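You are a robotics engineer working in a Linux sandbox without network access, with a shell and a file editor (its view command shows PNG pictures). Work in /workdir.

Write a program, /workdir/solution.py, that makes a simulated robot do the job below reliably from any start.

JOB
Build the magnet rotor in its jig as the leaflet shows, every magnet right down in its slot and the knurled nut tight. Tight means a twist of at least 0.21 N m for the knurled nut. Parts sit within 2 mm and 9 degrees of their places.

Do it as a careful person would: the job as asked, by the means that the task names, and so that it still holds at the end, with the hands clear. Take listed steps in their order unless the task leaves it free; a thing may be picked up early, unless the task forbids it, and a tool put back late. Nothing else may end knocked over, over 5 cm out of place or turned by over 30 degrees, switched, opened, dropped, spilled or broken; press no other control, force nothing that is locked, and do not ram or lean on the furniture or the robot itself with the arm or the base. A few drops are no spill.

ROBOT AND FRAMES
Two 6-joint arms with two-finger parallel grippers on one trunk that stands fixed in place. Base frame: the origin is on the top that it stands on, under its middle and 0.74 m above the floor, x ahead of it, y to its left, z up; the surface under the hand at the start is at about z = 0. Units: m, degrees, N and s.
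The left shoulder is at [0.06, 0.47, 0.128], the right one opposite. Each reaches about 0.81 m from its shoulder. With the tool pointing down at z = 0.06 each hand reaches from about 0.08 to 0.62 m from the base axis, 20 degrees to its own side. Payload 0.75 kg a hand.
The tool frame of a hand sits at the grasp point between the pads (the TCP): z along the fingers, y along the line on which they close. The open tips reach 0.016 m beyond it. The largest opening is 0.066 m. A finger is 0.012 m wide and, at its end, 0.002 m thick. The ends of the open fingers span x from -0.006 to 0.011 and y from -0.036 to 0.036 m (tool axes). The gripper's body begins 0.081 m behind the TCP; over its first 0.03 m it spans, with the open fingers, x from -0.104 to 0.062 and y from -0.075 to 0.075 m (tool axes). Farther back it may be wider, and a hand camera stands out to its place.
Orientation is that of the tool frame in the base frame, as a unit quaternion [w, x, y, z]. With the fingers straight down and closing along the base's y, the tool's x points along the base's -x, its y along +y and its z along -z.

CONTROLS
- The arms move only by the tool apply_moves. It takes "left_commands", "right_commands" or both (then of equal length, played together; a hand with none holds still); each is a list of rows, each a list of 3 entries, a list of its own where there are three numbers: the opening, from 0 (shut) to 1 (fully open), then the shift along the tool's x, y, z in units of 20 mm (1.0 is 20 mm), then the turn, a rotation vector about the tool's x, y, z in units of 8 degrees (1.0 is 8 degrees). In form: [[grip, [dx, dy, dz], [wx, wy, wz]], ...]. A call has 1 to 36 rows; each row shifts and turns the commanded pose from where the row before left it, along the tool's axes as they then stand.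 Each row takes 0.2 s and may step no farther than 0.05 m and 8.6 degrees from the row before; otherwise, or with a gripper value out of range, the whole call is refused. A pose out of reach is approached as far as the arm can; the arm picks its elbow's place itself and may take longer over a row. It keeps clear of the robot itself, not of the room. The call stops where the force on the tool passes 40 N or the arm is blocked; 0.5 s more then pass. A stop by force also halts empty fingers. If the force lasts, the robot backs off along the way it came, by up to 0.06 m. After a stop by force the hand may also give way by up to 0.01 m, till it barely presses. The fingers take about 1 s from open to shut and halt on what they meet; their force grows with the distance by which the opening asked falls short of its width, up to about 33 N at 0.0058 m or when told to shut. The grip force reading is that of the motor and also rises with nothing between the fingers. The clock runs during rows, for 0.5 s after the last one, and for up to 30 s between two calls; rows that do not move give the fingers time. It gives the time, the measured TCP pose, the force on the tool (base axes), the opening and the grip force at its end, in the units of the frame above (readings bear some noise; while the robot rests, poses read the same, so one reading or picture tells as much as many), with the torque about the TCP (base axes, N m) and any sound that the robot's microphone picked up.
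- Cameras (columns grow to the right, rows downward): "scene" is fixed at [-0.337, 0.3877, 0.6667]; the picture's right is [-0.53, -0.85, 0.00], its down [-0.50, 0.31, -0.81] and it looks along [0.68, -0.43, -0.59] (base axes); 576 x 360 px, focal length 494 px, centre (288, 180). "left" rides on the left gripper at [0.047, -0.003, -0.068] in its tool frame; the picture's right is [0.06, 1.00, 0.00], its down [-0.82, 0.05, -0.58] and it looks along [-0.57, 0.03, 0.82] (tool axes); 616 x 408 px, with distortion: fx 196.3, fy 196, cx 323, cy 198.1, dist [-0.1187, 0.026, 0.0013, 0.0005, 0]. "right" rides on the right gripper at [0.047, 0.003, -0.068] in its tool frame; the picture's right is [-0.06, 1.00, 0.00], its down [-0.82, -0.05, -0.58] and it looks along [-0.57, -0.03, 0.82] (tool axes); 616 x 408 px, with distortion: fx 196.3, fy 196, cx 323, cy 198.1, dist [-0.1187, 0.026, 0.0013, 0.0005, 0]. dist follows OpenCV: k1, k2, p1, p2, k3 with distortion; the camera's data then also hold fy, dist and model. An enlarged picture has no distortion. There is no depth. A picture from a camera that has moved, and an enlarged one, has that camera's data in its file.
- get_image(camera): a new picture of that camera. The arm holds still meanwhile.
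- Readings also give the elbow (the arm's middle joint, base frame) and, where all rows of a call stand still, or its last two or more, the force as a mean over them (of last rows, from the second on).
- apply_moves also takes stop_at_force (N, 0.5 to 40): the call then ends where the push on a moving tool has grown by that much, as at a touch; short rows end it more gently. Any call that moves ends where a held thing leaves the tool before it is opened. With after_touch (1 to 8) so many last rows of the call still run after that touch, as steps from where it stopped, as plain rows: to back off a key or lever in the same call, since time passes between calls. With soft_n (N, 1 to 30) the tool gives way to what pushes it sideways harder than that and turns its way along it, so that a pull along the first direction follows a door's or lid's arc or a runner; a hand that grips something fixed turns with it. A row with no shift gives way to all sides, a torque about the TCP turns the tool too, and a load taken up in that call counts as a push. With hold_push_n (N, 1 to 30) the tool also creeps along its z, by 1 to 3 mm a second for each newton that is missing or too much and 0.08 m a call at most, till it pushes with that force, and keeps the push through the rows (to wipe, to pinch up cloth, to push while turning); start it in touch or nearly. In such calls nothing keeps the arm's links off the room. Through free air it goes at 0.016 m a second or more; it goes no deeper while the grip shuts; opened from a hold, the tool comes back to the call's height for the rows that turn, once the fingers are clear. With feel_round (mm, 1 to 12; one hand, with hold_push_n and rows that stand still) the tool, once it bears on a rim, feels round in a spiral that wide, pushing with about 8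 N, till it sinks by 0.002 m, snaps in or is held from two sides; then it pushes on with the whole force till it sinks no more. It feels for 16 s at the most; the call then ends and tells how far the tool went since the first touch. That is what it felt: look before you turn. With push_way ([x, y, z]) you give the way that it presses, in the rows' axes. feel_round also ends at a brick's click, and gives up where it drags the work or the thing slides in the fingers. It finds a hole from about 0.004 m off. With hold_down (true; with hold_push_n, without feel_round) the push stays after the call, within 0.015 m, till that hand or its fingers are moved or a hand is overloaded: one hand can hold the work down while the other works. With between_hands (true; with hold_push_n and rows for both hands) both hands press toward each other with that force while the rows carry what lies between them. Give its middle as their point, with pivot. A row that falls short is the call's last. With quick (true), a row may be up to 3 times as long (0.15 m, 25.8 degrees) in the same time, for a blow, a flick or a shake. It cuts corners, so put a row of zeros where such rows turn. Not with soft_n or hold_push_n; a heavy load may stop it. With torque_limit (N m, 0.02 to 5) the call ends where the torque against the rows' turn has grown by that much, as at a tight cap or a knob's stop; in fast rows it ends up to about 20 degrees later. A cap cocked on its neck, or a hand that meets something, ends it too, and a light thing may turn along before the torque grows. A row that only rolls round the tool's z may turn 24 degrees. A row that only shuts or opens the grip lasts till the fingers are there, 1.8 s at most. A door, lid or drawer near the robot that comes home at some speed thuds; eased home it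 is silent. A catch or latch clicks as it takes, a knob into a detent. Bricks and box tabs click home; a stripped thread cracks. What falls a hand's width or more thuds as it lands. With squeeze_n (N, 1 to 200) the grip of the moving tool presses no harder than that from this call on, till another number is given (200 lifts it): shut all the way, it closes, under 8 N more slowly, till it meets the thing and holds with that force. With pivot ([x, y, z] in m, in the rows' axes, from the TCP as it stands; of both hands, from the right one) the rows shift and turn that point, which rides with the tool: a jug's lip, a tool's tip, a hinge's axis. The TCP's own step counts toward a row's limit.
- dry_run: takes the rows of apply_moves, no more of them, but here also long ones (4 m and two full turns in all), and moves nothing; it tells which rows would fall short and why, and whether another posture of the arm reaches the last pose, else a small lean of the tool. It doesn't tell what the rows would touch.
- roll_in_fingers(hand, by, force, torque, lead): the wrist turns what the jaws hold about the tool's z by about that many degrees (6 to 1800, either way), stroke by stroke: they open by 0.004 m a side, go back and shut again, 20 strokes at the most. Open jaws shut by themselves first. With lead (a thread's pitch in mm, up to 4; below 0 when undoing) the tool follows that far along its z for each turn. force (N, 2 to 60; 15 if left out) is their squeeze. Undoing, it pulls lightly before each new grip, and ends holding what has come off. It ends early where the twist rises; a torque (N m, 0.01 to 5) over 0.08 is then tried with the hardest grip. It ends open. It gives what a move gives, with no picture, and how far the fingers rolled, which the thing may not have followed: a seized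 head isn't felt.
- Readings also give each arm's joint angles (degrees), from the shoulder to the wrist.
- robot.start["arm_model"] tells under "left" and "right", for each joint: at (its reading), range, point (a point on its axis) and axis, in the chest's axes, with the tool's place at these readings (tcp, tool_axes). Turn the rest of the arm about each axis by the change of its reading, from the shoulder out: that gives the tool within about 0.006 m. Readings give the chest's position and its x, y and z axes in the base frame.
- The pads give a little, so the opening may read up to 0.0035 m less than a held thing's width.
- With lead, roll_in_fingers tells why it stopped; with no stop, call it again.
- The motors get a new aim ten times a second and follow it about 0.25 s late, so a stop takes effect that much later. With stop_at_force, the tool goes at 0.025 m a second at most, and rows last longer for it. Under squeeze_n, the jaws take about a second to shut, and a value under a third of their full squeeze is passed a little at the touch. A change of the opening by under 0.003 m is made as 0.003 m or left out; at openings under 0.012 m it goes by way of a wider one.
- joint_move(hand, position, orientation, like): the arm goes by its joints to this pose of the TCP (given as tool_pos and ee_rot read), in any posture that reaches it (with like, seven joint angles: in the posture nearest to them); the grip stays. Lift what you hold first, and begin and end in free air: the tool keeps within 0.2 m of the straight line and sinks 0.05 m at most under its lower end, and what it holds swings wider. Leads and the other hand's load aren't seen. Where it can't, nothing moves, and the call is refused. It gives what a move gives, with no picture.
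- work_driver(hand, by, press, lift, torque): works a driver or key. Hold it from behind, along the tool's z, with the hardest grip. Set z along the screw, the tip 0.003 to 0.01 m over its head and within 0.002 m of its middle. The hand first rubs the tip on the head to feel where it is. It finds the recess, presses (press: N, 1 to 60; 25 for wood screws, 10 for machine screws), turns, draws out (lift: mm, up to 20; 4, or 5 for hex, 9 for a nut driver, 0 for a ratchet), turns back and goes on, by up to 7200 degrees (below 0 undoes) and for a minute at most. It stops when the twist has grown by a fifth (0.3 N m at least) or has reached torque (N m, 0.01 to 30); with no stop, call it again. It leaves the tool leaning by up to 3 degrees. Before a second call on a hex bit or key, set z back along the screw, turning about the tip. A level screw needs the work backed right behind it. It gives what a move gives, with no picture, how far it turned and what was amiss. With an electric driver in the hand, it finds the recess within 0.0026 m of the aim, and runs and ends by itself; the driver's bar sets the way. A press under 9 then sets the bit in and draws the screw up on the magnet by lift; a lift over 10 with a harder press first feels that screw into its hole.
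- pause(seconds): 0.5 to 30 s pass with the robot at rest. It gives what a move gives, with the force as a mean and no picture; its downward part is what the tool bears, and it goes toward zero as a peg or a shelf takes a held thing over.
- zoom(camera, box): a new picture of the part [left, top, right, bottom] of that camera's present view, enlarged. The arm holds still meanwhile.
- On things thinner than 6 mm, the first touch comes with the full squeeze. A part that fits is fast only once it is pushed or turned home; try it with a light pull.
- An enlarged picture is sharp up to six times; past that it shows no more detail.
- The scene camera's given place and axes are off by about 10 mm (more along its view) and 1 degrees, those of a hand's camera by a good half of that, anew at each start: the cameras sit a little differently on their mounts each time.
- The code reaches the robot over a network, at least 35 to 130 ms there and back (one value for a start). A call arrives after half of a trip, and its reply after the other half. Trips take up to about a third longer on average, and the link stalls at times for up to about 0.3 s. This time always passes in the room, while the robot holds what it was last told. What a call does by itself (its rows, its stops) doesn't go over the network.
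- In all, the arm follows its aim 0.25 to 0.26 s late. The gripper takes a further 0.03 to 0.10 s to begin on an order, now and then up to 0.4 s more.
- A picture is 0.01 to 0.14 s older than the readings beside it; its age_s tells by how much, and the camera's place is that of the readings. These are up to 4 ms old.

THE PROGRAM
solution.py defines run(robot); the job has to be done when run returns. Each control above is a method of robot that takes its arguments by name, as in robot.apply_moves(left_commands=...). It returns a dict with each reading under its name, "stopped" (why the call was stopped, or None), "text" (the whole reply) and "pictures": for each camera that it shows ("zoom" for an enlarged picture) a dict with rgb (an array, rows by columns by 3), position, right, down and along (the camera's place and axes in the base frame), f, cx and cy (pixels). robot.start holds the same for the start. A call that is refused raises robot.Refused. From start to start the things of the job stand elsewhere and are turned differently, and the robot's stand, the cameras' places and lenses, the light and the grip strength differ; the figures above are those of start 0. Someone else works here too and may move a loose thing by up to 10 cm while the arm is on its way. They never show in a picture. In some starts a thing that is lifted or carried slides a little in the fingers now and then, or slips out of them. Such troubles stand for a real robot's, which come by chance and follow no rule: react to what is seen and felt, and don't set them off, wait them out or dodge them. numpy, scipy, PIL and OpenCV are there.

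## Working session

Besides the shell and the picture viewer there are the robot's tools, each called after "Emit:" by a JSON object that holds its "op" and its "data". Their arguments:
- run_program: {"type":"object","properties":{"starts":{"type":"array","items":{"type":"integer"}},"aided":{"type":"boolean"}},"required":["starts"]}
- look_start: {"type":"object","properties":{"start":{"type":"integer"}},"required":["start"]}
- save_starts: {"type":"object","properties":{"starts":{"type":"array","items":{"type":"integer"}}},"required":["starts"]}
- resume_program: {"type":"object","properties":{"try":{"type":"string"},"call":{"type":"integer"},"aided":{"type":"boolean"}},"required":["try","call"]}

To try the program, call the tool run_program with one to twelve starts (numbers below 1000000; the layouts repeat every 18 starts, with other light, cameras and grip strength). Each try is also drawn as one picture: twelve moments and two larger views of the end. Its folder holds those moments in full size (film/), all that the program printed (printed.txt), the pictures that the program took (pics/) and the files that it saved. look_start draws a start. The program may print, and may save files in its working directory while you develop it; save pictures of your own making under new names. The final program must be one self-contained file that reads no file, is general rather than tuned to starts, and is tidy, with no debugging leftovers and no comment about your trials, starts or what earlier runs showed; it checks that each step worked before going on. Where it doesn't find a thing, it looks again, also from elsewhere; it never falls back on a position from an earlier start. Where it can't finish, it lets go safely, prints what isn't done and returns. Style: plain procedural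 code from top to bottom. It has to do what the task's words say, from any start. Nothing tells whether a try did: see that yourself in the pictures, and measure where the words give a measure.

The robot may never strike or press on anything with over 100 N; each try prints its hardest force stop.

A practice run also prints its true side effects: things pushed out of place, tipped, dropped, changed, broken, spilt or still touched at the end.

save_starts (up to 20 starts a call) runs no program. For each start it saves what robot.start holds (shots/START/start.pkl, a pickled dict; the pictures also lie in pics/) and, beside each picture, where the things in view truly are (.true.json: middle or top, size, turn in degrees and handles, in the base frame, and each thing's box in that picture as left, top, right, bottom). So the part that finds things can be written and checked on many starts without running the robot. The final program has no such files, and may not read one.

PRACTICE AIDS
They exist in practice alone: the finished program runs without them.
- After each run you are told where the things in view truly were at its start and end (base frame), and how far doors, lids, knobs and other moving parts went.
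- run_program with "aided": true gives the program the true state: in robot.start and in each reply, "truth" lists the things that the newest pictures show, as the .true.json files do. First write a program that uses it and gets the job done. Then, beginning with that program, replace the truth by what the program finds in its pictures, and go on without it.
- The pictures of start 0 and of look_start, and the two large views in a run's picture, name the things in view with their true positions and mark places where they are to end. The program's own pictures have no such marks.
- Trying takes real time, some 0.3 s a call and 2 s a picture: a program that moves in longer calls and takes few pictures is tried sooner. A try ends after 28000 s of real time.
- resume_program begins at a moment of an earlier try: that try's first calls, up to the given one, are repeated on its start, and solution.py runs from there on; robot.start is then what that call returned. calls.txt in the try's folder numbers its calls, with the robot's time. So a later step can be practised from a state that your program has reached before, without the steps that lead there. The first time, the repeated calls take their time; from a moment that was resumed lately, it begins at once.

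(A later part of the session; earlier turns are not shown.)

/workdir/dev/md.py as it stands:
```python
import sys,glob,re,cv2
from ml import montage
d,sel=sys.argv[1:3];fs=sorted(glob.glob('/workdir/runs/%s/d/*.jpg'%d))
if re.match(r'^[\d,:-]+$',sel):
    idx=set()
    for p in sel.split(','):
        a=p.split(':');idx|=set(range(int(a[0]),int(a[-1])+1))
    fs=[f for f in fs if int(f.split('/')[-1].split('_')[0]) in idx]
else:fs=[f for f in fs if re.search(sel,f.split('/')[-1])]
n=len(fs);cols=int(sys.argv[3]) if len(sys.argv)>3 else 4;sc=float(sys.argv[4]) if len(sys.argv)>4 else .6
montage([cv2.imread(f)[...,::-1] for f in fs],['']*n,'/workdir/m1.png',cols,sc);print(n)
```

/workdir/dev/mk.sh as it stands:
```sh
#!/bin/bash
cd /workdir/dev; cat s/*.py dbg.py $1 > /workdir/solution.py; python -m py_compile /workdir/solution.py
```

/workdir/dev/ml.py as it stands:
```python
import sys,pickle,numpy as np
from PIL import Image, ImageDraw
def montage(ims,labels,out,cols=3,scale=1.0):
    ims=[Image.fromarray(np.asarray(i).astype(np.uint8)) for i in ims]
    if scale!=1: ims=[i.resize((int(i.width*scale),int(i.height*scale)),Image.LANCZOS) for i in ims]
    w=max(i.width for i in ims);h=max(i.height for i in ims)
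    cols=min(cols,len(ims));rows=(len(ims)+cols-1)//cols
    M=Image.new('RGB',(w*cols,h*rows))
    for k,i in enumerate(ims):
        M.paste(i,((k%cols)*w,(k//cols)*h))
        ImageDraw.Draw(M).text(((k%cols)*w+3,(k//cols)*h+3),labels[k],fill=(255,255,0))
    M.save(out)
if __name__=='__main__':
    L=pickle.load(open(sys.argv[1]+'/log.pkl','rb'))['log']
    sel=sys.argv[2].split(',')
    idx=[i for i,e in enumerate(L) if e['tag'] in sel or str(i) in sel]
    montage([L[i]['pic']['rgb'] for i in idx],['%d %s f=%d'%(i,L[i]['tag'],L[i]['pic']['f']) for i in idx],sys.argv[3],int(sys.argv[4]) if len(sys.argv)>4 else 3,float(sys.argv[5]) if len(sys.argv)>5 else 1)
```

```bash
cd /workdir; grep -h -E "candidates tray|confirm tray" runs/051_*/out.txt runs/043_*/out.txt | cut -c1-200; cd dev; python md.py 051_start217 'c(24[0-9]|250|29[0-2])_tray' 3 0.8
```

```text
[240 433s] candidates tray 0.56(264,-129,15 t0) 0.44(205,-129,15 t0) 0.42(204,-173,18 t0) 0.42(263,-172,17 t0) 0.41(265,-216,15 t0)
[246 482s] confirm tray [264.92 -129.49  14.70] tilt 0 score 0.83 share 0.70
[250 492s] confirm tray [203.34 -129.94  15.89] tilt 0 score 0.36 share 0.43
[287 553s] candidates tray 0.83(266,-172,15 t0) 0.65(264,-128,14 t0) 0.51(265,-172,14 t0) 0.48(266,-263,14 t0) 0.31(525,-128,20 t0)
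[292 598s] confirm tray [265.29 -172.96  16.08] tilt 0 score 1.15 share 0.97
[227 414s] candidates tray 0.84(301,-125,15 t0) 0.48(360,-126,17 t0) 0.41(300,-214,15 t0) 0.34(360,-125,14 t0) 0.31(296,-83,20 t0)
[232 458s] confirm tray [299.50 -126.04  15.45] tilt 0 score 1.18 share 0.97
[247 443s] candidates tray 0.76(212,-131,15 t0) 0.72(211,-176,15 t0) 0.59(213,-221,17 t0) 0.42(212,-263,14 t0) 0.36(150,-131,14 t0)
[253 490s] confirm tray [213.16 -131.73  15.14] tilt 0 score 0.86 share 0.76
[257 503s] confirm tray [211.95 -175.82  16.54] tilt 0 score 1.14 share 1.00
[225 406s] candidates tray 0.74(319,-171,15 t0) 0.54(320,-128,14 t0) 0.30(379,-218,18 t0) 0.30(317,-216,17 t0) 0.28(320,-129,15 t0)
[230 447s] confirm tray [319.30 -172.01  13.83] tilt 0 score 1.12 share 0.84
[223 444s] candidates tray 0.59(264,-173,14 t0) 0.59(263,-129,14 t0) 0.43(204,-173,17 t0) 0.42(203,-129,20 t0) 0.32(325,-89,14 t0)
[228 490s] confirm tray [263.60 -170.48  15.47] tilt 0 score 1.11 share 0.93
[243 487s] candidates tray 0.85(262,-125,17 t0) 0.57(204,-125,14 t0) 0.50(323,-125,15 t0) 0.38(324,-124,15 t0) 0.29(542,-141,20 t0)
[248 530s] confirm tray [261.78 -126.58  16.32] tilt 0 score 1.11 share 0.98
6
```

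View /workdir/m1.png

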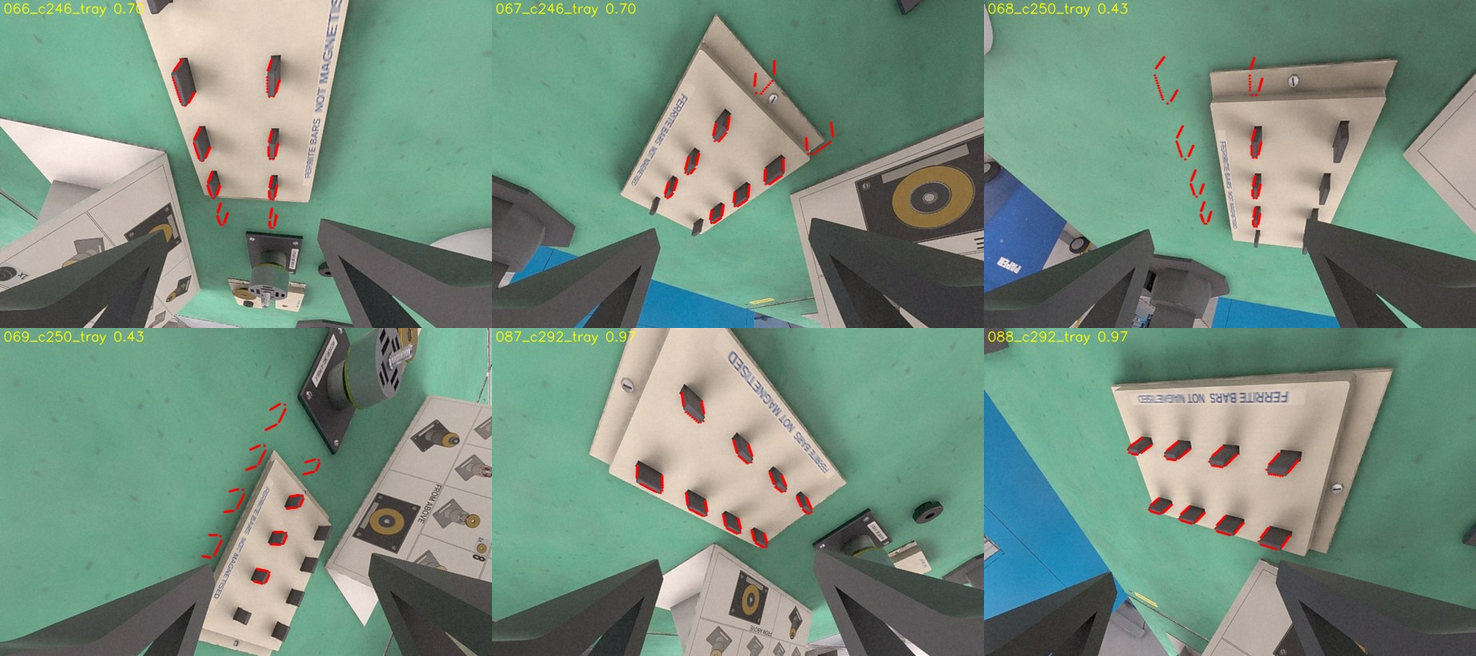

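```bash
cd /workdir/dev; ls; wc -l s/*.py; cat rs.sh; cat main.py
```

```text
an2.py
an6.py
an6b.py
an7.py
an8.py
base0.py
dbg.py
ds.py
e.py
ed.py
exp1.py
exp10.py
exp11.py
exp12.py
exp13.py
exp14.py
exp15.py
exp16.py
exp17.py
exp18.py
exp2.py
exp3.py
exp4.py
exp5.py
exp6.py
exp7.py
exp8.py
exp9.py
expb.py
expc.py
kin0.py
lib.py
main.py
md.py
meas1.py
meas2.py
meas3.py
meas4.py
meas5.py
mk.sh
ml.py
o1.txt
o2.txt
od.py
p1.py
p2.py
p3.py
p4.py
p5.py
pl.py
rep.py
rp.py
rs.sh
s
s_v1
s_v2
t1.py
t10.py
t11.py
t12.py
t13.py
t14.py
t15.py
t16.py
t17.py
t18.py
t19.py
t2.py
t20.py
t21.py
t22.py
t23.py
t24.py
t25.py
t26.py
t27.py
t28.py
t29.py
t3.py
t30.py
t31.py
t32.py
t33.py
t34.py
t35.py
t36.py
t37.py
t4.py
t5.py
t6.py
t7.py
t8.py
t9.py
vis0.py
x.py
x2.py
x3.py
x4.py
x5.py
   98 s/a_geom.py
  140 s/b_arm.py
   94 s/c_move.py
  167 s/d_shapes.py
  239 s/e_vision.py
  154 s/f_calib.py
  257 s/g_find.py
  210 s/h_handle.py
  318 s/i_steps.py
 1677 total
#!/bin/bash
# rs.sh RUN CK FIRST  -> build resuming from checkpoint ; rs.sh alone -> full
cd /workdir/dev; cp main.py e.py
[ -n "$1" ] && echo "RESUME=('/workdir/runs/$1/ck_$2.pkl',$3)" >> e.py
[ -n "$4" ] && cat $4 >> e.py
./mk.sh e.py; [ -n "$1" ] && grep -h "CHECKPOINT $2 " /workdir/runs/$1/{printed,out}.txt -s; python -m pyflakes /workdir/solution.py 2>/dev/null | head
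import traceback
RESUME=None
def run(robot):
    t0=time.process_time()
    if RESUME: resume(robot,RESUME[0]);first=RESUME[1]
    else: set_up(Proxy(robot));first=0
    try:
        for i,(name,step,arguments) in list(enumerate(STEPS))[first:]:
            say('=====',name,'cpu %.0f'%(time.process_time()-t0));STATE["failed grips"]=[]
            step(*arguments);checkpoint('s%d'%i)
        for arm in ARMS.values():park(arm)
        say('ALL DONE')
    except SystemExit:pass
    except Exception:print(traceback.format_exc())
    pickle.dump(LOG,open('log.pkl','wb'))
    builtins.print(*open('out.txt').read().strip().split('\n')[-2:],sep='\n')
```

```bash
cd /workdir/dev; cat s/a_geom.py s/b_arm.py s/c_move.py
```

```text
"""Build the magnet rotor in its jig.

Lengths are in mm and angles in degrees, except for joint angles (radians).
Poses are 4 x 4 matrices. The hand cameras measure every part by fitting its
edges; the arms' readings are corrected by a calibration made on the jig.
"""
import cv2
import numpy as np
from numpy.linalg import inv, norm
from scipy.optimize import least_squares
from scipy.spatial import ConvexHull
from scipy.spatial.transform import Rotation

STATE = {}
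ARMS = {}


class Mishap(Exception):
    """Something went amiss that a new attempt may mend."""


class Unfinished(Exception):
    """The job can't go on."""


# ---------------------------------------------------------------- geometry

def pose(turn=None, place=(0, 0, 0)):
    T = np.eye(4)
    if turn is not None:
        T[:3, :3] = turn
    T[:3, 3] = place
    return T


def rot(vector):
    return cv2.Rodrigues(np.array(vector, float))[0]


def rotvec(R):
    return Rotation.from_matrix(R[:3, :3]).as_rotvec()


def rx(angle):
    return pose(rot([np.radians(angle), 0, 0]))


def ry(angle):
    return pose(rot([0, np.radians(angle), 0]))


def rz(angle):
    return pose(rot([0, 0, np.radians(angle)]))


def at(x=0, y=0, z=0):
    return pose(None, (x, y, z))


def twist(x):
    return pose(rot(x[:3]), x[3:6])


def apply(T, points):
    return np.asarray(points, float) @ T[:3, :3].T + T[:3, 3]


def unit(v):
    return np.asarray(v, float) / (norm(v) + 1e-12)


def angle_between(a, b):
    return float(np.degrees(np.arccos(np.clip(unit(a) @ unit(b), -1, 1))))


def turn_size(A, B):
    return np.degrees(norm(rotvec(inv(A) @ B)))


def nearest_turn(R):
    u, _, v = np.linalg.svd(np.array(R, float))
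    return u @ v


def turn_onto(a, b):
    """The smallest turn that takes direction a to direction b."""
    return pose(rot(unit(np.cross(a, b)) * np.radians(angle_between(a, b))))


def between(A, B, share):
    R = A[:3, :3] @ rot(rotvec(inv(A) @ B) * share)
    return pose(R, A[:3, 3] + share * (B[:3, 3] - A[:3, 3]))


def heading(T):
    return np.degrees(np.arctan2(T[1, 0], T[0, 0]))


# ---------------------------------------------------------------- the arms

JOINTS = [0, 1, 3, 4, 5, 6]
DOWN = ry(180)
TIP = np.array([3.5, 0, 15.5])
FRICTION = np.radians([0.1, 1.0, 0.3, 0.04, 0.15, 0.24]) * [[1], [-1]]


def quaternion_pose(place, quaternion):
    w, x, y, z = quaternion
    return pose(Rotation.from_quat([x, y, z, w]).as_matrix(), 1000 * np.array(place))


def picture_pose(picture):
    axes = np.array([picture["right"], picture["down"], picture["along"]]).T
    return pose(nearest_turn(axes), 1000 * np.array(picture["position"]))


def forward(arm, q):
    """The tool pose that the motors read at joint angles q, and its Jacobian."""
    T, axes, points = arm["chest"], [], []
    for point, axis, change in zip(arm["points"], arm["axes"], q - arm["zero"]):
        axes.append(T[:3, :3] @ axis)
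        points.append(apply(T, point))
        R = rot(axis * change)
        T = T @ pose(R, point - R @ point)
    T = T @ arm["tool"]
    return T, np.vstack([np.transpose(axes), np.cross(axes, T[:3, 3] - np.array(points)).T])


def pose_error(goal, T):
    return np.r_[rotvec(goal[:3, :3] @ T[:3, :3].T), goal[:3, 3] - T[:3, 3]]


def inverse(arm, goal, q):
    """Joint angles near q for a read pose, or None where it is out of reach."""
    weight = np.array([200, 200, 200, 1, 1, 1.0])
    for _ in range(25):
        T, J = forward(arm, q)
        error, J = pose_error(goal, T) * weight, J * weight[:, None]
        if norm(error) < 0.005:
            return q
        step = np.linalg.solve(J.T @ J + np.eye(6), J.T @ error)
        q = q + step / max(1, abs(step).max() / 0.5)
    return None


def note(reply):
    """Take over the readings of a reply."""
    STATE["reply"] = reply
    for hand, arm in ARMS.items():
        arm["read"] = quaternion_pose(reply[hand + "_tool_pos"], reply[hand + "_ee_rot"])
        q = np.radians(reply[hand + "_joint angles"])[JOINTS]
        T, J = forward(arm, q)
        weight = np.array([1000, 1000, 1000, 20, 20, 20.0])
        J = J * weight[:, None]
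        error = pose_error(arm["read"], T) * weight
        arm["q"] = q + np.linalg.solve(J.T @ J + 1000 ** 2 * np.eye(6), J.T @ error)
        arm["width"] = 1000 * reply[hand + "_gripper_width"]
    return reply


def set_up(robot):
    start = robot.start
    STATE.update({"robot": robot, "built": [], "waiting": [], "surveys": 0, "bare": np.zeros(len(FLOOR), bool)})
    for hand in ("left", "right"):
        model, picture = start["arm_model"][hand], start["pictures"][hand]
        read = quaternion_pose(start[hand + "_tool_pos"], start[hand + "_ee_rot"])
        ARMS[hand] = dict(
            hand=hand,
            chest=pose(nearest_turn(np.transpose(start["chest axes"])),
                       1000 * np.array(start["chest position"])),
            points=1000 * np.array(model["point"])[JOINTS],
            axes=[unit(model["axis"][j]) for j in JOINTS],
            zero=np.radians(model["at"])[JOINTS],
            limits=np.radians(model["range"])[JOINTS],
            tool=pose(nearest_turn(np.transpose(model["tool_axes"])), 1000 * np.array(model["tcp"])),
            lens={key: picture[key] for key in ("f", "fy", "cx", "cy", "dist")},
            size=picture["rgb"].shape[1::-1],
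            base=np.eye(4), offsets=np.zeros(6), lead=FRICTION.copy(),
            command=read, grip=1.0, load=0.0, halted=False, held=0)
    note(start)
    for hand, arm in ARMS.items():
        arm["read_mount"] = inv(forward(arm, arm["q"])[0]) @ picture_pose(start["pictures"][hand])
        arm["mount"] = at(*-TIP) @ arm["read_mount"]


def rows_through(arm, commands):
    """Rows that lead through read poses, rounded as the robot rounds them."""
    rows, T = [], arm["command"]
    for goal in commands:
        first, step = T, inv(T) @ goal
        count = int(max(1, np.ceil(norm(step[:3, 3]) / 40), np.ceil(turn_size(T, goal) / 8.2)))
        for i in range(count):
            step = inv(T) @ between(first, goal, (i + 1) / count)
            shift = np.round(step[:3, 3], 1)
            turn = np.round(np.degrees(rotvec(step)) / 0.04) * 0.04
            T = T @ pose(rot(np.radians(turn)), shift)
            rows.append(([float(arm["grip"]), (shift / 20).tolist(), (turn / 8).tolist()], T))
    return rows


def halt(arm):
    """After a stop the robot's own aim is where the arm stands."""
    arm["command"], arm["halted"] = forward(arm, arm["q"] + sag(arm, arm["q"]))[0], True
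    return False


def send(arm, commands, **options):
    """Play read poses; False if the robot stopped on the way."""
    rows = rows_through(arm, commands)
    for i in range(0, len(rows), 36):
        part = rows[i:i + 36]
        reply = note(STATE["robot"].apply_moves(
            **{arm["hand"] + "_commands": [row for row, _ in part]}, **options))
        arm["command"] = part[-1][1]
        if reply["stopped"]:
            halt(arm)
        if arm["width"] < 0.6 * arm["held"] - 1:
            arm["held"] = arm["load"] = 0
            STATE["last seen"] = at(*tip_pose(arm)[:2, 3])
            raise Mishap("the part left the fingers")
        if reply["stopped"]:
            return False
    return True


def joint_move(arm, T):
    """Go to a read pose by the joints, which also sets the robot's own aim afresh; False if that is refused."""
    robot, (x, y, z, w) = STATE["robot"], Rotation.from_matrix(T[:3, :3]).as_quat()
    try:
        note(robot.joint_move(hand=arm["hand"], position=(T[:3, 3] / 1000).tolist(), orientation=[w, x, y, z],
                              like=list(STATE["reply"][arm["hand"] + "_joint angles"])))
    except robot.Refused as refusal:
        print("REFUSED", refusal)
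        return False
    arm["command"], arm["halted"] = T, False
    return True




def tip_pose(arm, q=None):
    """Where the fingertips truly are, by the calibration; z runs along the fingers."""
    return arm["base"] @ forward(arm, (arm["q"] if q is None else q) + arm["offsets"])[0] @ at(*TIP)


def joints_for(arm, T, near=None):
    """Joint readings that put the fingertips at the true pose T, or None."""
    goal = inv(arm["base"]) @ T @ at(*-TIP)
    shoulder, wrist = apply(arm["chest"], arm["points"][1]), apply(goal, [0, 0, -200])
    if norm(wrist - shoulder) > 604:
        return None
    if near is None:
        q = np.radians([0, 10, 80, 0, 85, 0])
        q[0] = arm["axes"][0][2] * np.arctan2(*(wrist - shoulder)[1::-1])
        rolled = [q + [0, 0, 0, 0, 0, roll] for roll in np.arange(-3, 3.1, 1.0)]
        q = inverse(arm, goal, min(rolled, key=lambda q: turn_size(forward(arm, q)[0], goal)))
    else:
        q = inverse(arm, goal, near + arm["offsets"])
    if q is None:
        return None
    q = q - arm["offsets"]
    if near is None:
        q[5] = (q[5] + np.pi) % (2 * np.pi) - np.pi
    low = np.maximum(arm["limits"][:, 0] + 0.06, np.radians([-170, -70, 26, -100, 12, -180]))
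    high = np.minimum(arm["limits"][:, 1] - 0.06, np.radians([170, 90, 155, 100, 130, 180]))
    return q if (low < q).all() and (q < high).all() else None


def sag(arm, q):
    """By how much the joints' aims must lead to bear the arm's weight."""
    lever = forward(arm, q)[1][5]
    return np.radians([0, 0.0026, 0.001, 0, 0, 0]) * lever * (1 + 0.9 * arm["load"])


def play(arm, path, still=1, learn=0.0, **options):
    """Follow joint readings, leading each joint against its weight and friction."""
    start, (up, down), commands = arm["q"], arm["lead"], []
    for q in path:
        way = np.clip((q - start) / 0.002, -1, 1)
        commands.append(forward(arm, q + sag(arm, q) + (up + down) / 2 + way * (up - down) / 2)[0])
    done = send(arm, commands + commands[-1:] * still, **options)
    if done and (norm(tip_pose(arm, q)[:3, 3] - tip_pose(arm)[:3, 3]) > 25 or abs(q - arm["q"]).max() > 0.15):
        return halt(arm)
    if learn and abs(q - arm["q"]).max() > 0.045:
        return False
    for joint in np.flatnonzero(done & (abs(q - start) > 0.004)):
        arm["lead"][int(way[joint] < 0), joint] += learn * np.clip(q[joint] - arm["q"][joint], -0.008, 0.008)
    arm["lead"] = np.clip(arm["lead"], FRICTION - 0.014, FRICTION + 0.014)
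    return done


def straight_path(arm, T, step):
    first, q, path = tip_pose(arm), arm["q"], []
    count = int(max(norm(T[:3, 3] - first[:3, 3]) / step, turn_size(first, T) / 7)) + 1
    for i in range(count):
        q = joints_for(arm, between(first, T, (i + 1) / count), q)
        if q is None:
            return None
        path.append(q)
    return path


def move(arm, T, step=20, still=1, **options):
    """Go straight to the true pose T; False if that is out of reach or blocked."""
    path = straight_path(arm, T, step)
    return path is not None and play(arm, path, still, **options)


def swing(arm, T, still=1):
    """Take the fingertips straight to T through free air, turning the hand as the joints allow."""
    last, first, here = joints_for(arm, T), arm["q"], tip_pose(arm)
    if last is None:
        return False
    count, path = int(max(norm(T[:3, 3] - here[:3, 3]) / 25, abs(last - first).max() / 0.11)) + 2, []
    for share in np.arange(1, count + 1) / count:
        share = (share + (1 - np.cos(np.pi * share)) / 2) / 2
        q = first + (last - first) * share
        on_line = joints_for(arm, pose(tip_pose(arm, q)[:3, :3], between(here, T, share)[:3, 3]), q)
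        path.append(q if on_line is None else on_line)
    return play(arm, path, still)


def approach(arm, T, distances, way=(0, 0, 1)):
    """Come up to T in stages through free air, learning at each by how much the joints fall short."""
    return all(move(arm, at(*np.multiply(way, distance)) @ T, step=4 + distance / 3, still=2, learn=0.5)
               for distance in distances)


def set_grip(arm, width, **options):
    arm["grip"] = float(np.clip(width / 66, 0, 1))
    return send(arm, [arm["command"]], **options)
```

```bash
cd /workdir/dev; cat s/d_shapes.py s/e_vision.py
```

```text
# ---------------------------------------------------------------- shapes
# An edge is a row of a point and a direction; a solid is rows of bounding planes.

def ring(radius, z, count=40):
    a = (np.arange(count) + 0.5) * 2 * np.pi / count
    c, s = np.cos(a), np.sin(a)
    return np.c_[radius * c, radius * s, 0 * a + z, -s, c, 0 * a]


def line(p, q, count=10):
    p, q = np.array(p, float), np.array(q, float)
    shares = np.linspace(0.1, 0.9, count)[:, None]
    return np.c_[p + shares * (q - p), np.tile(unit(q - p), (count, 1))]


def placed(T, edges):
    return np.c_[apply(T, edges[:, :3]), edges[:, 3:] @ T[:3, :3].T]


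def rectangle(x, y, length, width, z, count=6):
    corners = [(x + a * length / 2, y + b * width / 2, z) for a, b in ((1, -1), (1, 1), (-1, 1), (-1, -1))]
    return np.vstack([line(corners[i - 1], corners[i], count) for i in range(4)])


def double_d(radius, flats, z, count=36):
    arcs, x = ring(radius, z, count), np.sqrt(radius ** 2 - flats ** 2 / 4)
    lines = [line((x, y, z), (-x, y, z), 2 * count // 9) for y in (flats / 2, -flats / 2)]
    return np.vstack([arcs[abs(arcs[:, 1]) < 0.45 * flats]] + lines)


def flanks(radius, low, high, eye, count=10, flats=1e3):
    """The two lines that bound an upright cylinder as seen from the eye."""
    towards = np.arctan2(eye[1], eye[0])
    spread = np.arccos(min(1, radius / norm(eye[:2])))
    lines = []
    for a in (towards - spread, towards + spread):
        y = np.clip(radius * np.sin(a), -flats / 2, flats / 2)
        x = np.sign(np.cos(a)) * np.sqrt(radius ** 2 - y ** 2)
        lines.append(line((x, y, low), (x, y, high), count))
    return np.vstack(lines)


def outline(corners, eye, step=1.0):
    """The edges that bound a convex body as seen from the eye."""
    rays = (corners - eye) @ turn_onto([0, 0, 1], corners.mean(0) - eye)[:3, :3]
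    hull = corners[cv2.convexHull(np.float32(1000 * rays[:, :2] / rays[:, 2:]), returnPoints=False)[:, 0]]
    return np.vstack([line(p, q, int(norm(p - q) / step))
                      for p, q in zip(hull, np.roll(hull, 1, 0)) if norm(p - q) > 2 * step])


def drum(radius, low, high, flats=1e3):
    """The corners of an upright cylinder."""
    return np.vstack([ring(radius, z, 24)[:, :3] for z in (low, high)]).clip([-1e3, -flats / 2, -1e3], [1e3, flats / 2, 1e3])


def solid(corners):
    return np.unique(np.round(ConvexHull(corners).equations * [1, 1, 1, -1], 5), axis=0)


def corners_of(xs, ys, zs):
    return np.array([(x, y, z) for x in xs for y in ys for z in zs], float)


def moved(T, solids):
    return [np.c_[s[:, :3] @ T[:3, :3].T, s[:, 3] + s[:, :3] @ T[:3, :3].T @ T[:3, 3]] for s in solids]


def hidden(points, eye, solids):
    """Which points lie behind or within one of the solids."""
    behind = np.zeros(len(points), bool)
    for planes in solids:
        slope = (eye - points) @ planes[:, :3].T + 1e-9
        meet = (planes[:, 3] - 0.06 - points @ planes[:, :3].T) / slope
        behind |= np.where(slope < 0, meet, 0).max(1).clip(0) < np.where(slope > 0, meet, 1).min(1).clip(max=1)
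    return behind


def jig_edges(eye):
    return np.vstack([ring(21, 28, 80), double_d(7.16, 9.2, 28), rectangle(0, 0, 110, 80, 6.3, 20),
                      rectangle(0, -32, 62.1, 9.2, 8.3, 10)])


def shaft_edges(eye):
    return np.vstack([double_d(7.03, 9.1, 0), flanks(7.03, 0, 20, eye, 10, 9.1), ring(11, 20), ring(11, 26.55),
                      flanks(11, 20, 26.5, eye, 4), flanks(6.9, 28, 64, eye, 16, 10.67),
                      double_d(6.9, 10.67, 64.2), flanks(4.97, 66, 82, eye), ring(3.77, 84, 24)])


def plate_edges(eye):
    rim = np.vstack([ring(29, 0.4, 64), ring(29, 3.6, 64)])
    near = rim[:, :2] @ eye[:2] > 29 ** 2
    return np.vstack([rim[near == ((rim[:, 2] < 2) == (eye[2] > 2))], ring(7.25, 3.3 if eye[2] > 2 else 0.7, 24)])


def core_edges(eye):
    slots = np.vstack([rectangle(14, 0, 5.35, 19.35, 0, 4), rectangle(22.5, 0, 5.35, 13.35, 0, 4)])
    face = np.vstack([placed(rz(a), slots) for a in (0, 90, 180, 270)] + [double_d(7.1, 10.85, 0)])
    return np.vstack([placed(at(z=30 * (eye[2] > 15)), face), ring(29, 0, 64), ring(29, 30, 64),
                      flanks(29, 0, 30, eye)])


def nut_edges(eye):
    return np.vstack([ring(14.8, 6.6, 60), ring(14.8, 15.4, 60), ring(9.9, 0.4), flanks(14.9, 7, 15, eye, 6),
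                      flanks(10, 0.5, 6, eye, 4), ring(5.3, 16 * (eye[2] > 8), 30)])


def part(name, body, **facts):
    corners = np.vstack(body)
    return dict(dict(name=name, body=body, solids=[solid(lump) for lump in body], corners=corners,
                     height=round(corners[:, 2].max()), raised=0, most_tilt=90, leeway=3.5, play=[1, 5, 5],
                     step=30, reach=15), **facts)


def magnet_shape(name, width):
    corners = np.vstack([corners_of((-x, x), (-y, y), (15 - z, 15 + z)) for x, y, z in
                         np.array([width / 2, 2.47, 14.88]) - 0.9 * (1 - np.eye(3))])
    return part(name, [corners], width=width, radius=20, edges=lambda eye: outline(corners, eye, 0.8),
                period=180, two_ended=True, colour="dark", tilts=[0], fallen=[30, 60, 90], sure=0.8, most_tilt=-22.5,
                play=[1, 5, 1], grip_height=24,
                grips=[(yaw, (4.8, width)[yaw % 180 > 0], 0) for yaw in range(0, 360, 90)])


def finger_shape(width):
    """The fingers in the frame of their tips, at this opening."""
    y = width / 2 - 0.05
    upper, lower, outer = np.array([[5.05, y, 0], [-5.05, y, 0], [5.05, y + 1.6, 0]])
    edges = np.vstack([line(upper, lower, 24), line(lower, lower + 22 * np.array([-0.345, 0.1, -1]), 30),
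                       line(outer, outer + 12 * np.array([0.21, 0.46, -1]), 30), line(upper, outer, 3)])
    wedge = np.vstack([corners_of((-5.4, 5.4), (y - 0.3, y + 2), [0.3]),
                       corners_of((-27, 18), (y + 5.7, y + 31), [-60])])
    both = np.vstack([edges, edges * [1, -1, 1, 1, -1, 1]])
    return dict(edges=lambda eye: both, solids=[], wedges=[solid(wedge), solid(wedge * [1, -1, 1])])


def tray_edges(eye):
    edges = np.vstack([placed(T, shape["edges"](apply(inv(T), eye))[::2]) for shape, T in TRAY_SLOTS])
    return edges[edges[:, 2] > 15]


def round_grips(width):
    return [(yaw, width, 0) for yaw in range(0, 360, 15)]


# A part's frame lies in the middle of its lower end as it is built in. tilts and fallen list how it may lie.
# A grip is a turn about its axis, the width there and a cost.
JIG = dict(name="jig", height=28, radius=70, edges=jig_edges, solids=[solid(drum(21, 8, 28))])
SHAFT = part("shaft", [drum(7.03, 0, 20, 9.1), drum(11, 20, 26.55), drum(6.9, 26, 64.2, 10.67), drum(4.7, 64, 83.6)],
             radius=46, edges=shaft_edges, period=180, two_ended=False, tilts=[0], fallen=[96, 80, 64], step=15,
             colour="grey", coloured=[drum(11, 25, 26.55), drum(4.9, 64, 84)], sure=0.58, most_tilt=5, leeway=0.3,
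             play=[0.4, 5, 0.15], grip_height=38,
             grips=[(yaw, (10.7, 13.8)[yaw % 180 > 0], 4 * (yaw % 180 > 0)) for yaw in range(0, 360, 30)])
SHOULDER = dict(height=140, edges=lambda eye: double_d(6.9, 10.67, 64.2, 72), solids=SHAFT["solids"][2:],
                colour="grey", body=[drum(6.9, 64, 65, 10.67), drum(4.9, 64, 84)])
PLATE = part("plate", [drum(29, 0, 4)], radius=31, edges=plate_edges, solids=[], period=0, two_ended=True,
             colour="brass", tilts=[0], raised=16, fallen=[15, 30], sure=0.85, grip_height=2, grips=round_grips(58))
CORE = part("core", [drum(29, 0, 30)], radius=34, edges=core_edges, period=180, two_ended=True,
            colour="grey", tilts=[0], fallen=[12, 90], sure=0.78, grip_height=22, grips=round_grips(58))
NUT = part("nut", [drum(14.7, 6.6, 15.5), drum(9.9, 0.4, 7)], radius=18, edges=nut_edges, period=0, two_ended=False,
           colour="dark", tilts=[0, 20, 40, 60, 90, 130, 155, 180], fallen=[], sure=0.7, grip_height=11,
           grips=round_grips(29.6))
WIDE = magnet_shape("wide magnet", 18.9)
NARROW = magnet_shape("narrow magnet", 12.9)
TRAY_SLOTS = [(shape, at(x, y, 4)) for shape, y in ((WIDE, 30), (NARROW, -30)) for x in (-66, -22, 22, 66)]
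TRAY = part("tray", [apply(T, shape["corners"]).clip([-99, -99, 15]) for shape, T in TRAY_SLOTS], radius=90,
            edges=tray_edges, solids=[], period=360, colour="dark", tilts=[0], raised=15, fallen=[], sure=0.9,
            step=6, reach=48)

# ---------------------------------------------------------------- measuring in pictures

def view_of(picture, camera):
    rgb = picture["rgb"]
    image = cv2.GaussianBlur(16 * np.sqrt(np.float32(rgb) + 4), (0, 0), 0.8)
    return dict(rgb=rgb, image=image, f=picture["f"], middle=np.array([picture["cx"], picture["cy"]]) - 0.5,
                camera=camera, covers=[], fingers=[])


def zoom(arm, box):
    """An enlarged part of a hand camera's picture, with the camera's true pose."""
    picture = STATE["robot"].zoom(camera=arm["hand"], box=[int(n) for n in box])["pictures"]["zoom"]
    view = view_of(picture, tip_pose(arm) @ arm["mount"])
    return with_fingers(dict(view, q=arm["q"]), arm)


def with_fingers(view, arm):
    """A picture in which what lies behind an arm's fingers counts as covered."""
    wedges = moved(tip_pose(arm), finger_shape(arm["width"])["wedges"])
    return dict(view, covers=view["covers"] + wedges, fingers=view["fingers"] + wedges)


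def look(arm, point, radius):
    """An enlarged picture of what lies round a point."""
    lens, size = arm["lens"], np.array(arm["size"])
    ball = np.vstack([placed(turn, ring(radius, 0, 12))[:, :3] for turn in (rx(0), rx(90), ry(90))])
    ball += apply(inv(tip_pose(arm) @ arm["mount"]), point)
    ball[:, 2] = np.maximum(ball[:, 2], 0.55 * norm(ball[:, :2], axis=1) + 1)
    matrix = np.array([[lens["f"], 0, lens["cx"]], [0, lens["fy"], lens["cy"]], [0, 0, 1]])
    pixels = cv2.projectPoints(ball, np.zeros(3), np.zeros(3), matrix, np.array(lens["dist"], float))[0][:, 0]
    low = np.clip(pixels.min(0), 0, size - 40)
    return zoom(arm, np.r_[low, np.clip(pixels.max(0), low + 40, size)])


def look_at(arm, shape, T, margin=6):
    return look(arm, middle_of(shape, T), shape["radius"] + margin)


def middle_of(shape, T):
    return apply(T, [0, 0, shape["height"] / 2])


def project(view, T, edges):
    """The pixels of edge points and the edges' normals in the picture."""
    edges = placed(inv(view["camera"]) @ T, edges)
    rays = edges[:, :2] / np.maximum(edges[:, 2:3], 1)
    along = edges[:, 3:5] - rays * edges[:, 5:]
    along /= norm(along, axis=1)[:, None] + 1e-12
    return rays * view["f"] + view["middle"], np.c_[along[:, 1], -along[:, 0]]


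def pixels_of(view, points):
    rays = apply(inv(view["camera"]), points)
    return rays[:, :2] / np.maximum(rays[:, 2:], 1) * view["f"] + view["middle"]


def in_picture(view, pixels):
    return ((pixels > 3) & (pixels < np.array(view["rgb"].shape[1::-1]) - 4)).all(1)


def in_sight(view, points):
    return in_picture(view, pixels_of(view, points)) & ~hidden(points, view["camera"][:3, 3], view["covers"])


def seen_edges(view, shape, T):
    eye = apply(inv(T), view["camera"][:3, 3])
    edges = shape["edges"](eye)
    return edges[~hidden(edges[:, :3], eye, shape["solids"] + moved(inv(T), view["covers"]))]


def nearest_edges(view, pixels, normals, reach):
    """How far along each normal the picture shows an edge, and whether it shows one."""
    steps = np.arange(-reach - 1, reach + 1.01, 0.5)
    profile = 0
    for aside in (-1.5, 0, 1.5):
        grid = np.float32((pixels + aside * normals[:, ::-1] * [1, -1])[:, None] + steps[:, None] * normals[:, None])
        profile += cv2.remap(view["image"], grid, None, cv2.INTER_LINEAR, borderMode=cv2.BORDER_REPLICATE) / 3
    slope, steps = norm(profile[:, 2:] - profile[:, :-2], axis=2), steps[2:-2]
    before, here, after = slope[:, :-2], slope[:, 1:-1], slope[:, 2:]
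    merit = np.where((here >= before) & (here > after), here * np.exp(-(steps / reach) ** 2), 0)
    best = np.arange(len(pixels)), merit.argmax(1)
    bend = np.minimum(before[best] - 2 * here[best] + after[best], -1e-6)
    offsets = steps[best[1]] + np.clip(0.25 * (before[best] - after[best]) / bend, -0.5, 0.5)
    return offsets, (merit[best] > 0) & (here[best] > 2.5)


def fit(views, shape, T, spread, expected=None, frame=None, reaches=(10, 7, 5, 3, 2, 2)):
    """Move a shape from T onto its edges; gives the pose and the share of edges that match.

    spread tells how far it may lie from the expected pose: three turns, then three shifts,
    in the axes of frame or else in its own.
    """
    expected = T if expected is None else expected
    own = np.eye(4) if frame is None else inv(frame) @ expected
    change = np.kron(np.eye(2), own[:3, :3])
    change[3:, :3] = np.cross(own[:3, 3], own[:3, :3].T).T
    stiffness = change.T @ np.diag(1 / np.r_[np.radians(spread[:3]), spread[3:]] ** 2) @ change
    sizes = np.array([view["f"] / apply(inv(view["camera"]), T[:3, 3])[2] for view in views])
    for reach in reaches:
        rows, misses, count = [np.zeros((0, 6))], [np.zeros(0)], 0
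        for view, scale in zip(views, sizes.min() / sizes):
            edges = seen_edges(view, shape, T)
            pixels, normals = project(view, T, edges)
            inside = in_picture(view, pixels)
            if inside.any():
                offsets, found = nearest_edges(view, pixels[inside], normals[inside], reach)
                points, normals = edges[inside][found, :3], normals[inside][found]
                local = inv(view["camera"]) @ T
                rays = apply(local, points)
                pull = np.c_[normals, -(normals * rays[:, :2]).sum(1) / rays[:, 2]] * view["f"] / rays[:, 2:]
                pull = pull @ local[:3, :3]
                rows.append(scale * np.c_[np.cross(points, pull), pull])
                misses.append(scale * offsets[found])
                count += inside.sum()
        J, misses, x = np.vstack(rows), np.concatenate(misses), np.zeros(6)
        away = inv(expected) @ T
        away = np.r_[rotvec(away), away[:3, 3]]
        for _ in range(6):
            weights = 1 / (1 + ((misses - J @ x) / max(0.6, reach / 4)) ** 2)
            x = np.linalg.solve(J.T @ (J * weights[:, None]) + stiffness, J.T @ (weights * misses) - stiffness @ away)
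        T = T @ twist(x)
    return T, (abs(misses - J @ x) < 1).sum() / max(count, 30)


def edge_maps(view, shrink):
    """For eight directions, how clearly each pixel of the shrunken picture lies on such an edge."""
    if shrink not in view:
        small = cv2.resize(view["image"], None, fx=1 / shrink, fy=1 / shrink, interpolation=cv2.INTER_AREA)
        small = cv2.GaussianBlur(small, (0, 0), 0.8)
        gx, gy = cv2.Sobel(small, -1, 1, 0), cv2.Sobel(small, -1, 0, 1)
        slopes = np.array([norm(gx * np.float32(np.cos(a)) + gy * np.float32(np.sin(a)), axis=2)
                           for a in np.arange(8) * np.pi / 8])
        view[shrink] = (slopes - np.roll(slopes, 4, 0)) / (slopes.max(0) + 25)
    return view[shrink]


def colour_map(view, colour, shrink):
    """How well each pixel of the shrunken picture has a colour, from -0.5 to 0.5; 0 where it is covered."""
    if (colour, shrink) not in view:
        small = cv2.resize(np.float32(view["rgb"]), None, fx=1 / shrink, fy=1 / shrink, interpolation=cv2.INTER_AREA)
        red, green, blue = np.log(small + 8).transpose(2, 0, 1)
        greenness, warmth = green - (red + blue) / 2, red - blue
        if (greenness > 0.3).mean() > 0.03:
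            warmth -= np.median(warmth[greenness > 0.3]) + 0.3
        table = np.minimum((greenness - 0.19) / 0.16, (0.15 - warmth) / 0.2)
        grey = np.minimum(-table, (0.14 - warmth) / 0.12)
        maps = dict(table=table, grey=grey, brass=(warmth - 0.55) / 0.3,
                    dark=np.maximum(np.minimum(-table, (4.6 - green - np.maximum(warmth - 0.1, 0) * 4) / 0.4),
                                    (3.65 - green) / 0.3))
        pixels = (np.dstack(np.indices(green.shape)[::-1]).reshape(-1, 2) + 0.5) * shrink - 0.5
        rays = np.c_[(pixels - view["middle"]) / view["f"], np.ones(len(pixels))]
        covered = hidden(apply(view["camera"], 400 * rays), view["camera"][:3, 3], view["fingers"])
        view[colour, shrink] = np.float32(maps[colour].clip(-0.5, 0.5) * ~covered.reshape(green.shape))
    return view[colour, shrink]


def edge_match(view, shape, T, reach, shrink):
    """The score of a shape's edges for each shift of up to reach pixels of the shrunken picture."""
    pixels, normals = project(view, T, seen_edges(view, shape, T))
    count = len(seen_edges(dict(view, covers=[]), shape, T))
    maps, total = edge_maps(view, shrink), np.zeros((2 * reach + 1, 2 * reach + 1), np.float32)
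    directions = np.int32(np.round(np.arctan2(normals[:, 1], normals[:, 0]) * 8 / np.pi)) % 8
    corners = np.int32(np.round(np.clip((pixels + 0.5) / shrink - 0.5, -1e4, 1e4))) - reach
    for (x, y), direction in zip(corners.tolist(), directions.tolist()):
        piece = maps[direction, max(y, 0):max(y + 2 * reach + 1, 0), max(x, 0):max(x + 2 * reach + 1, 0)]
        total[max(-y, 0):max(-y, 0) + piece.shape[0], max(-x, 0):max(-x, 0) + piece.shape[1]] += piece
    return total / max(len(pixels), 0.6 * count, 20)


def colour_match(view, shape, T, reach, shrink):
    """Likewise, by how much more of a part's colour lies within its outline than in a band round it."""
    def outlines(lumps):
        return [((pixels_of(view, apply(T, lump)) + 0.5) / shrink - 0.5).clip(-300, 600) for lump in lumps]

    def filled(lumps):
        mask = np.zeros(size[::-1], np.uint8)
        for pixels in outlines(lumps):
            cv2.fillConvexPoly(mask, cv2.convexHull(np.int32(16 * (pixels - low))), 1, shift=4)
        return mask
    band = int(np.clip(3 * view["f"] / norm((T - view["camera"])[:3, 3]) / shrink, 2, 8))
    pixels = np.vstack(outlines(shape["body"]))
    low = np.int32(pixels.min(0)) - band - 1
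    size = np.int32(pixels.max(0)) + band + 2 - low
    whole = filled(shape["body"])
    inside = filled(shape["coloured"]) if "coloured" in shape and T[2, 2] > 0.7 else whole
    around = cv2.dilate(whole, cv2.getStructuringElement(cv2.MORPH_ELLIPSE, (2 * band + 1,) * 2)) - whole
    rim = inside - cv2.erode(inside, np.ones((2 * band + 1,) * 2))
    weights = (inside / (inside.sum() + 1) + rim / (rim.sum() + 1)) / 2 - around / (around.sum() + 1)
    piece = cv2.warpAffine(colour_map(view, shape["colour"], shrink), np.c_[np.eye(2), reach - low],
                           (size + 2 * reach).tolist(), flags=cv2.INTER_NEAREST)
    return cv2.matchTemplate(piece, np.float32(weights), cv2.TM_CCORR)


def match(view, shape, T, reach, shrink):
    """A shape's score by its edges and, where it has one, by its colour."""
    score = edge_match(view, shape, T, reach, shrink)
    return score + 0.6 * colour_match(view, shape, T, reach, shrink) if "colour" in shape else score


def snap(view, shape, poses, reach, level=False, shrink=3):
    """The best of some poses, shifted by up to reach across the line of sight (or level), and its score."""
    best, camera = (poses[0], -1), view["camera"]
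    for T in poses:
        middle = apply(T, [0, 0, shape.get("height", 0) / 2])
        ray = apply(inv(camera), middle)
        if ray[2] < 20:
            continue
        pixels = int(reach * view["f"] / ray[2] / shrink) + 1
        scores = match(view, shape, T, pixels, shrink)
        row, column = np.unravel_index(scores.argmax(), scores.shape)
        if scores[row, column] > best[1]:
            way = camera[:3, :3] @ (ray + np.array([column - pixels, row - pixels, 0]) * shrink * ray[2] / view["f"])
            if level and way[2] < -1:
                way = way * (middle[2] - camera[2, 3]) / way[2]
            best = at(*(camera[:3, 3] + way - middle)) @ T, scores[row, column]
    return best


def search(views, shape, poses, shifts, shrink=3, slack=0):
    """The pose and shift that match several pictures best, and the score; the pictures may disagree by slack pixels."""
    best = poses[0], -1
    for T in poses:
        middle, total = middle_of(shape, T)[None], 0
        for view in views:
            steps = np.int32(np.round((pixels_of(view, middle + shifts) - pixels_of(view, middle)) / shrink))
            reach = min(int(abs(steps).max()), 150)
            scores = match(view, shape, T, reach, shrink)
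            scores = 0.3 * scores + 0.7 * cv2.dilate(scores, np.ones((2 * slack + 1,) * 2))
            total += scores[tuple(np.clip(steps + reach, 0, 2 * reach).T[::-1])] / len(views)
        if total.max() > best[1]:
            best = at(*shifts[total.argmax()]) @ T, total.max()
    return best


def at_depths(view, T, shares):
    """A pose at several distances along its line of sight."""
    return [at(*(T[:3, 3] - view["camera"][:3, 3]) * share) @ T for share in shares]
```

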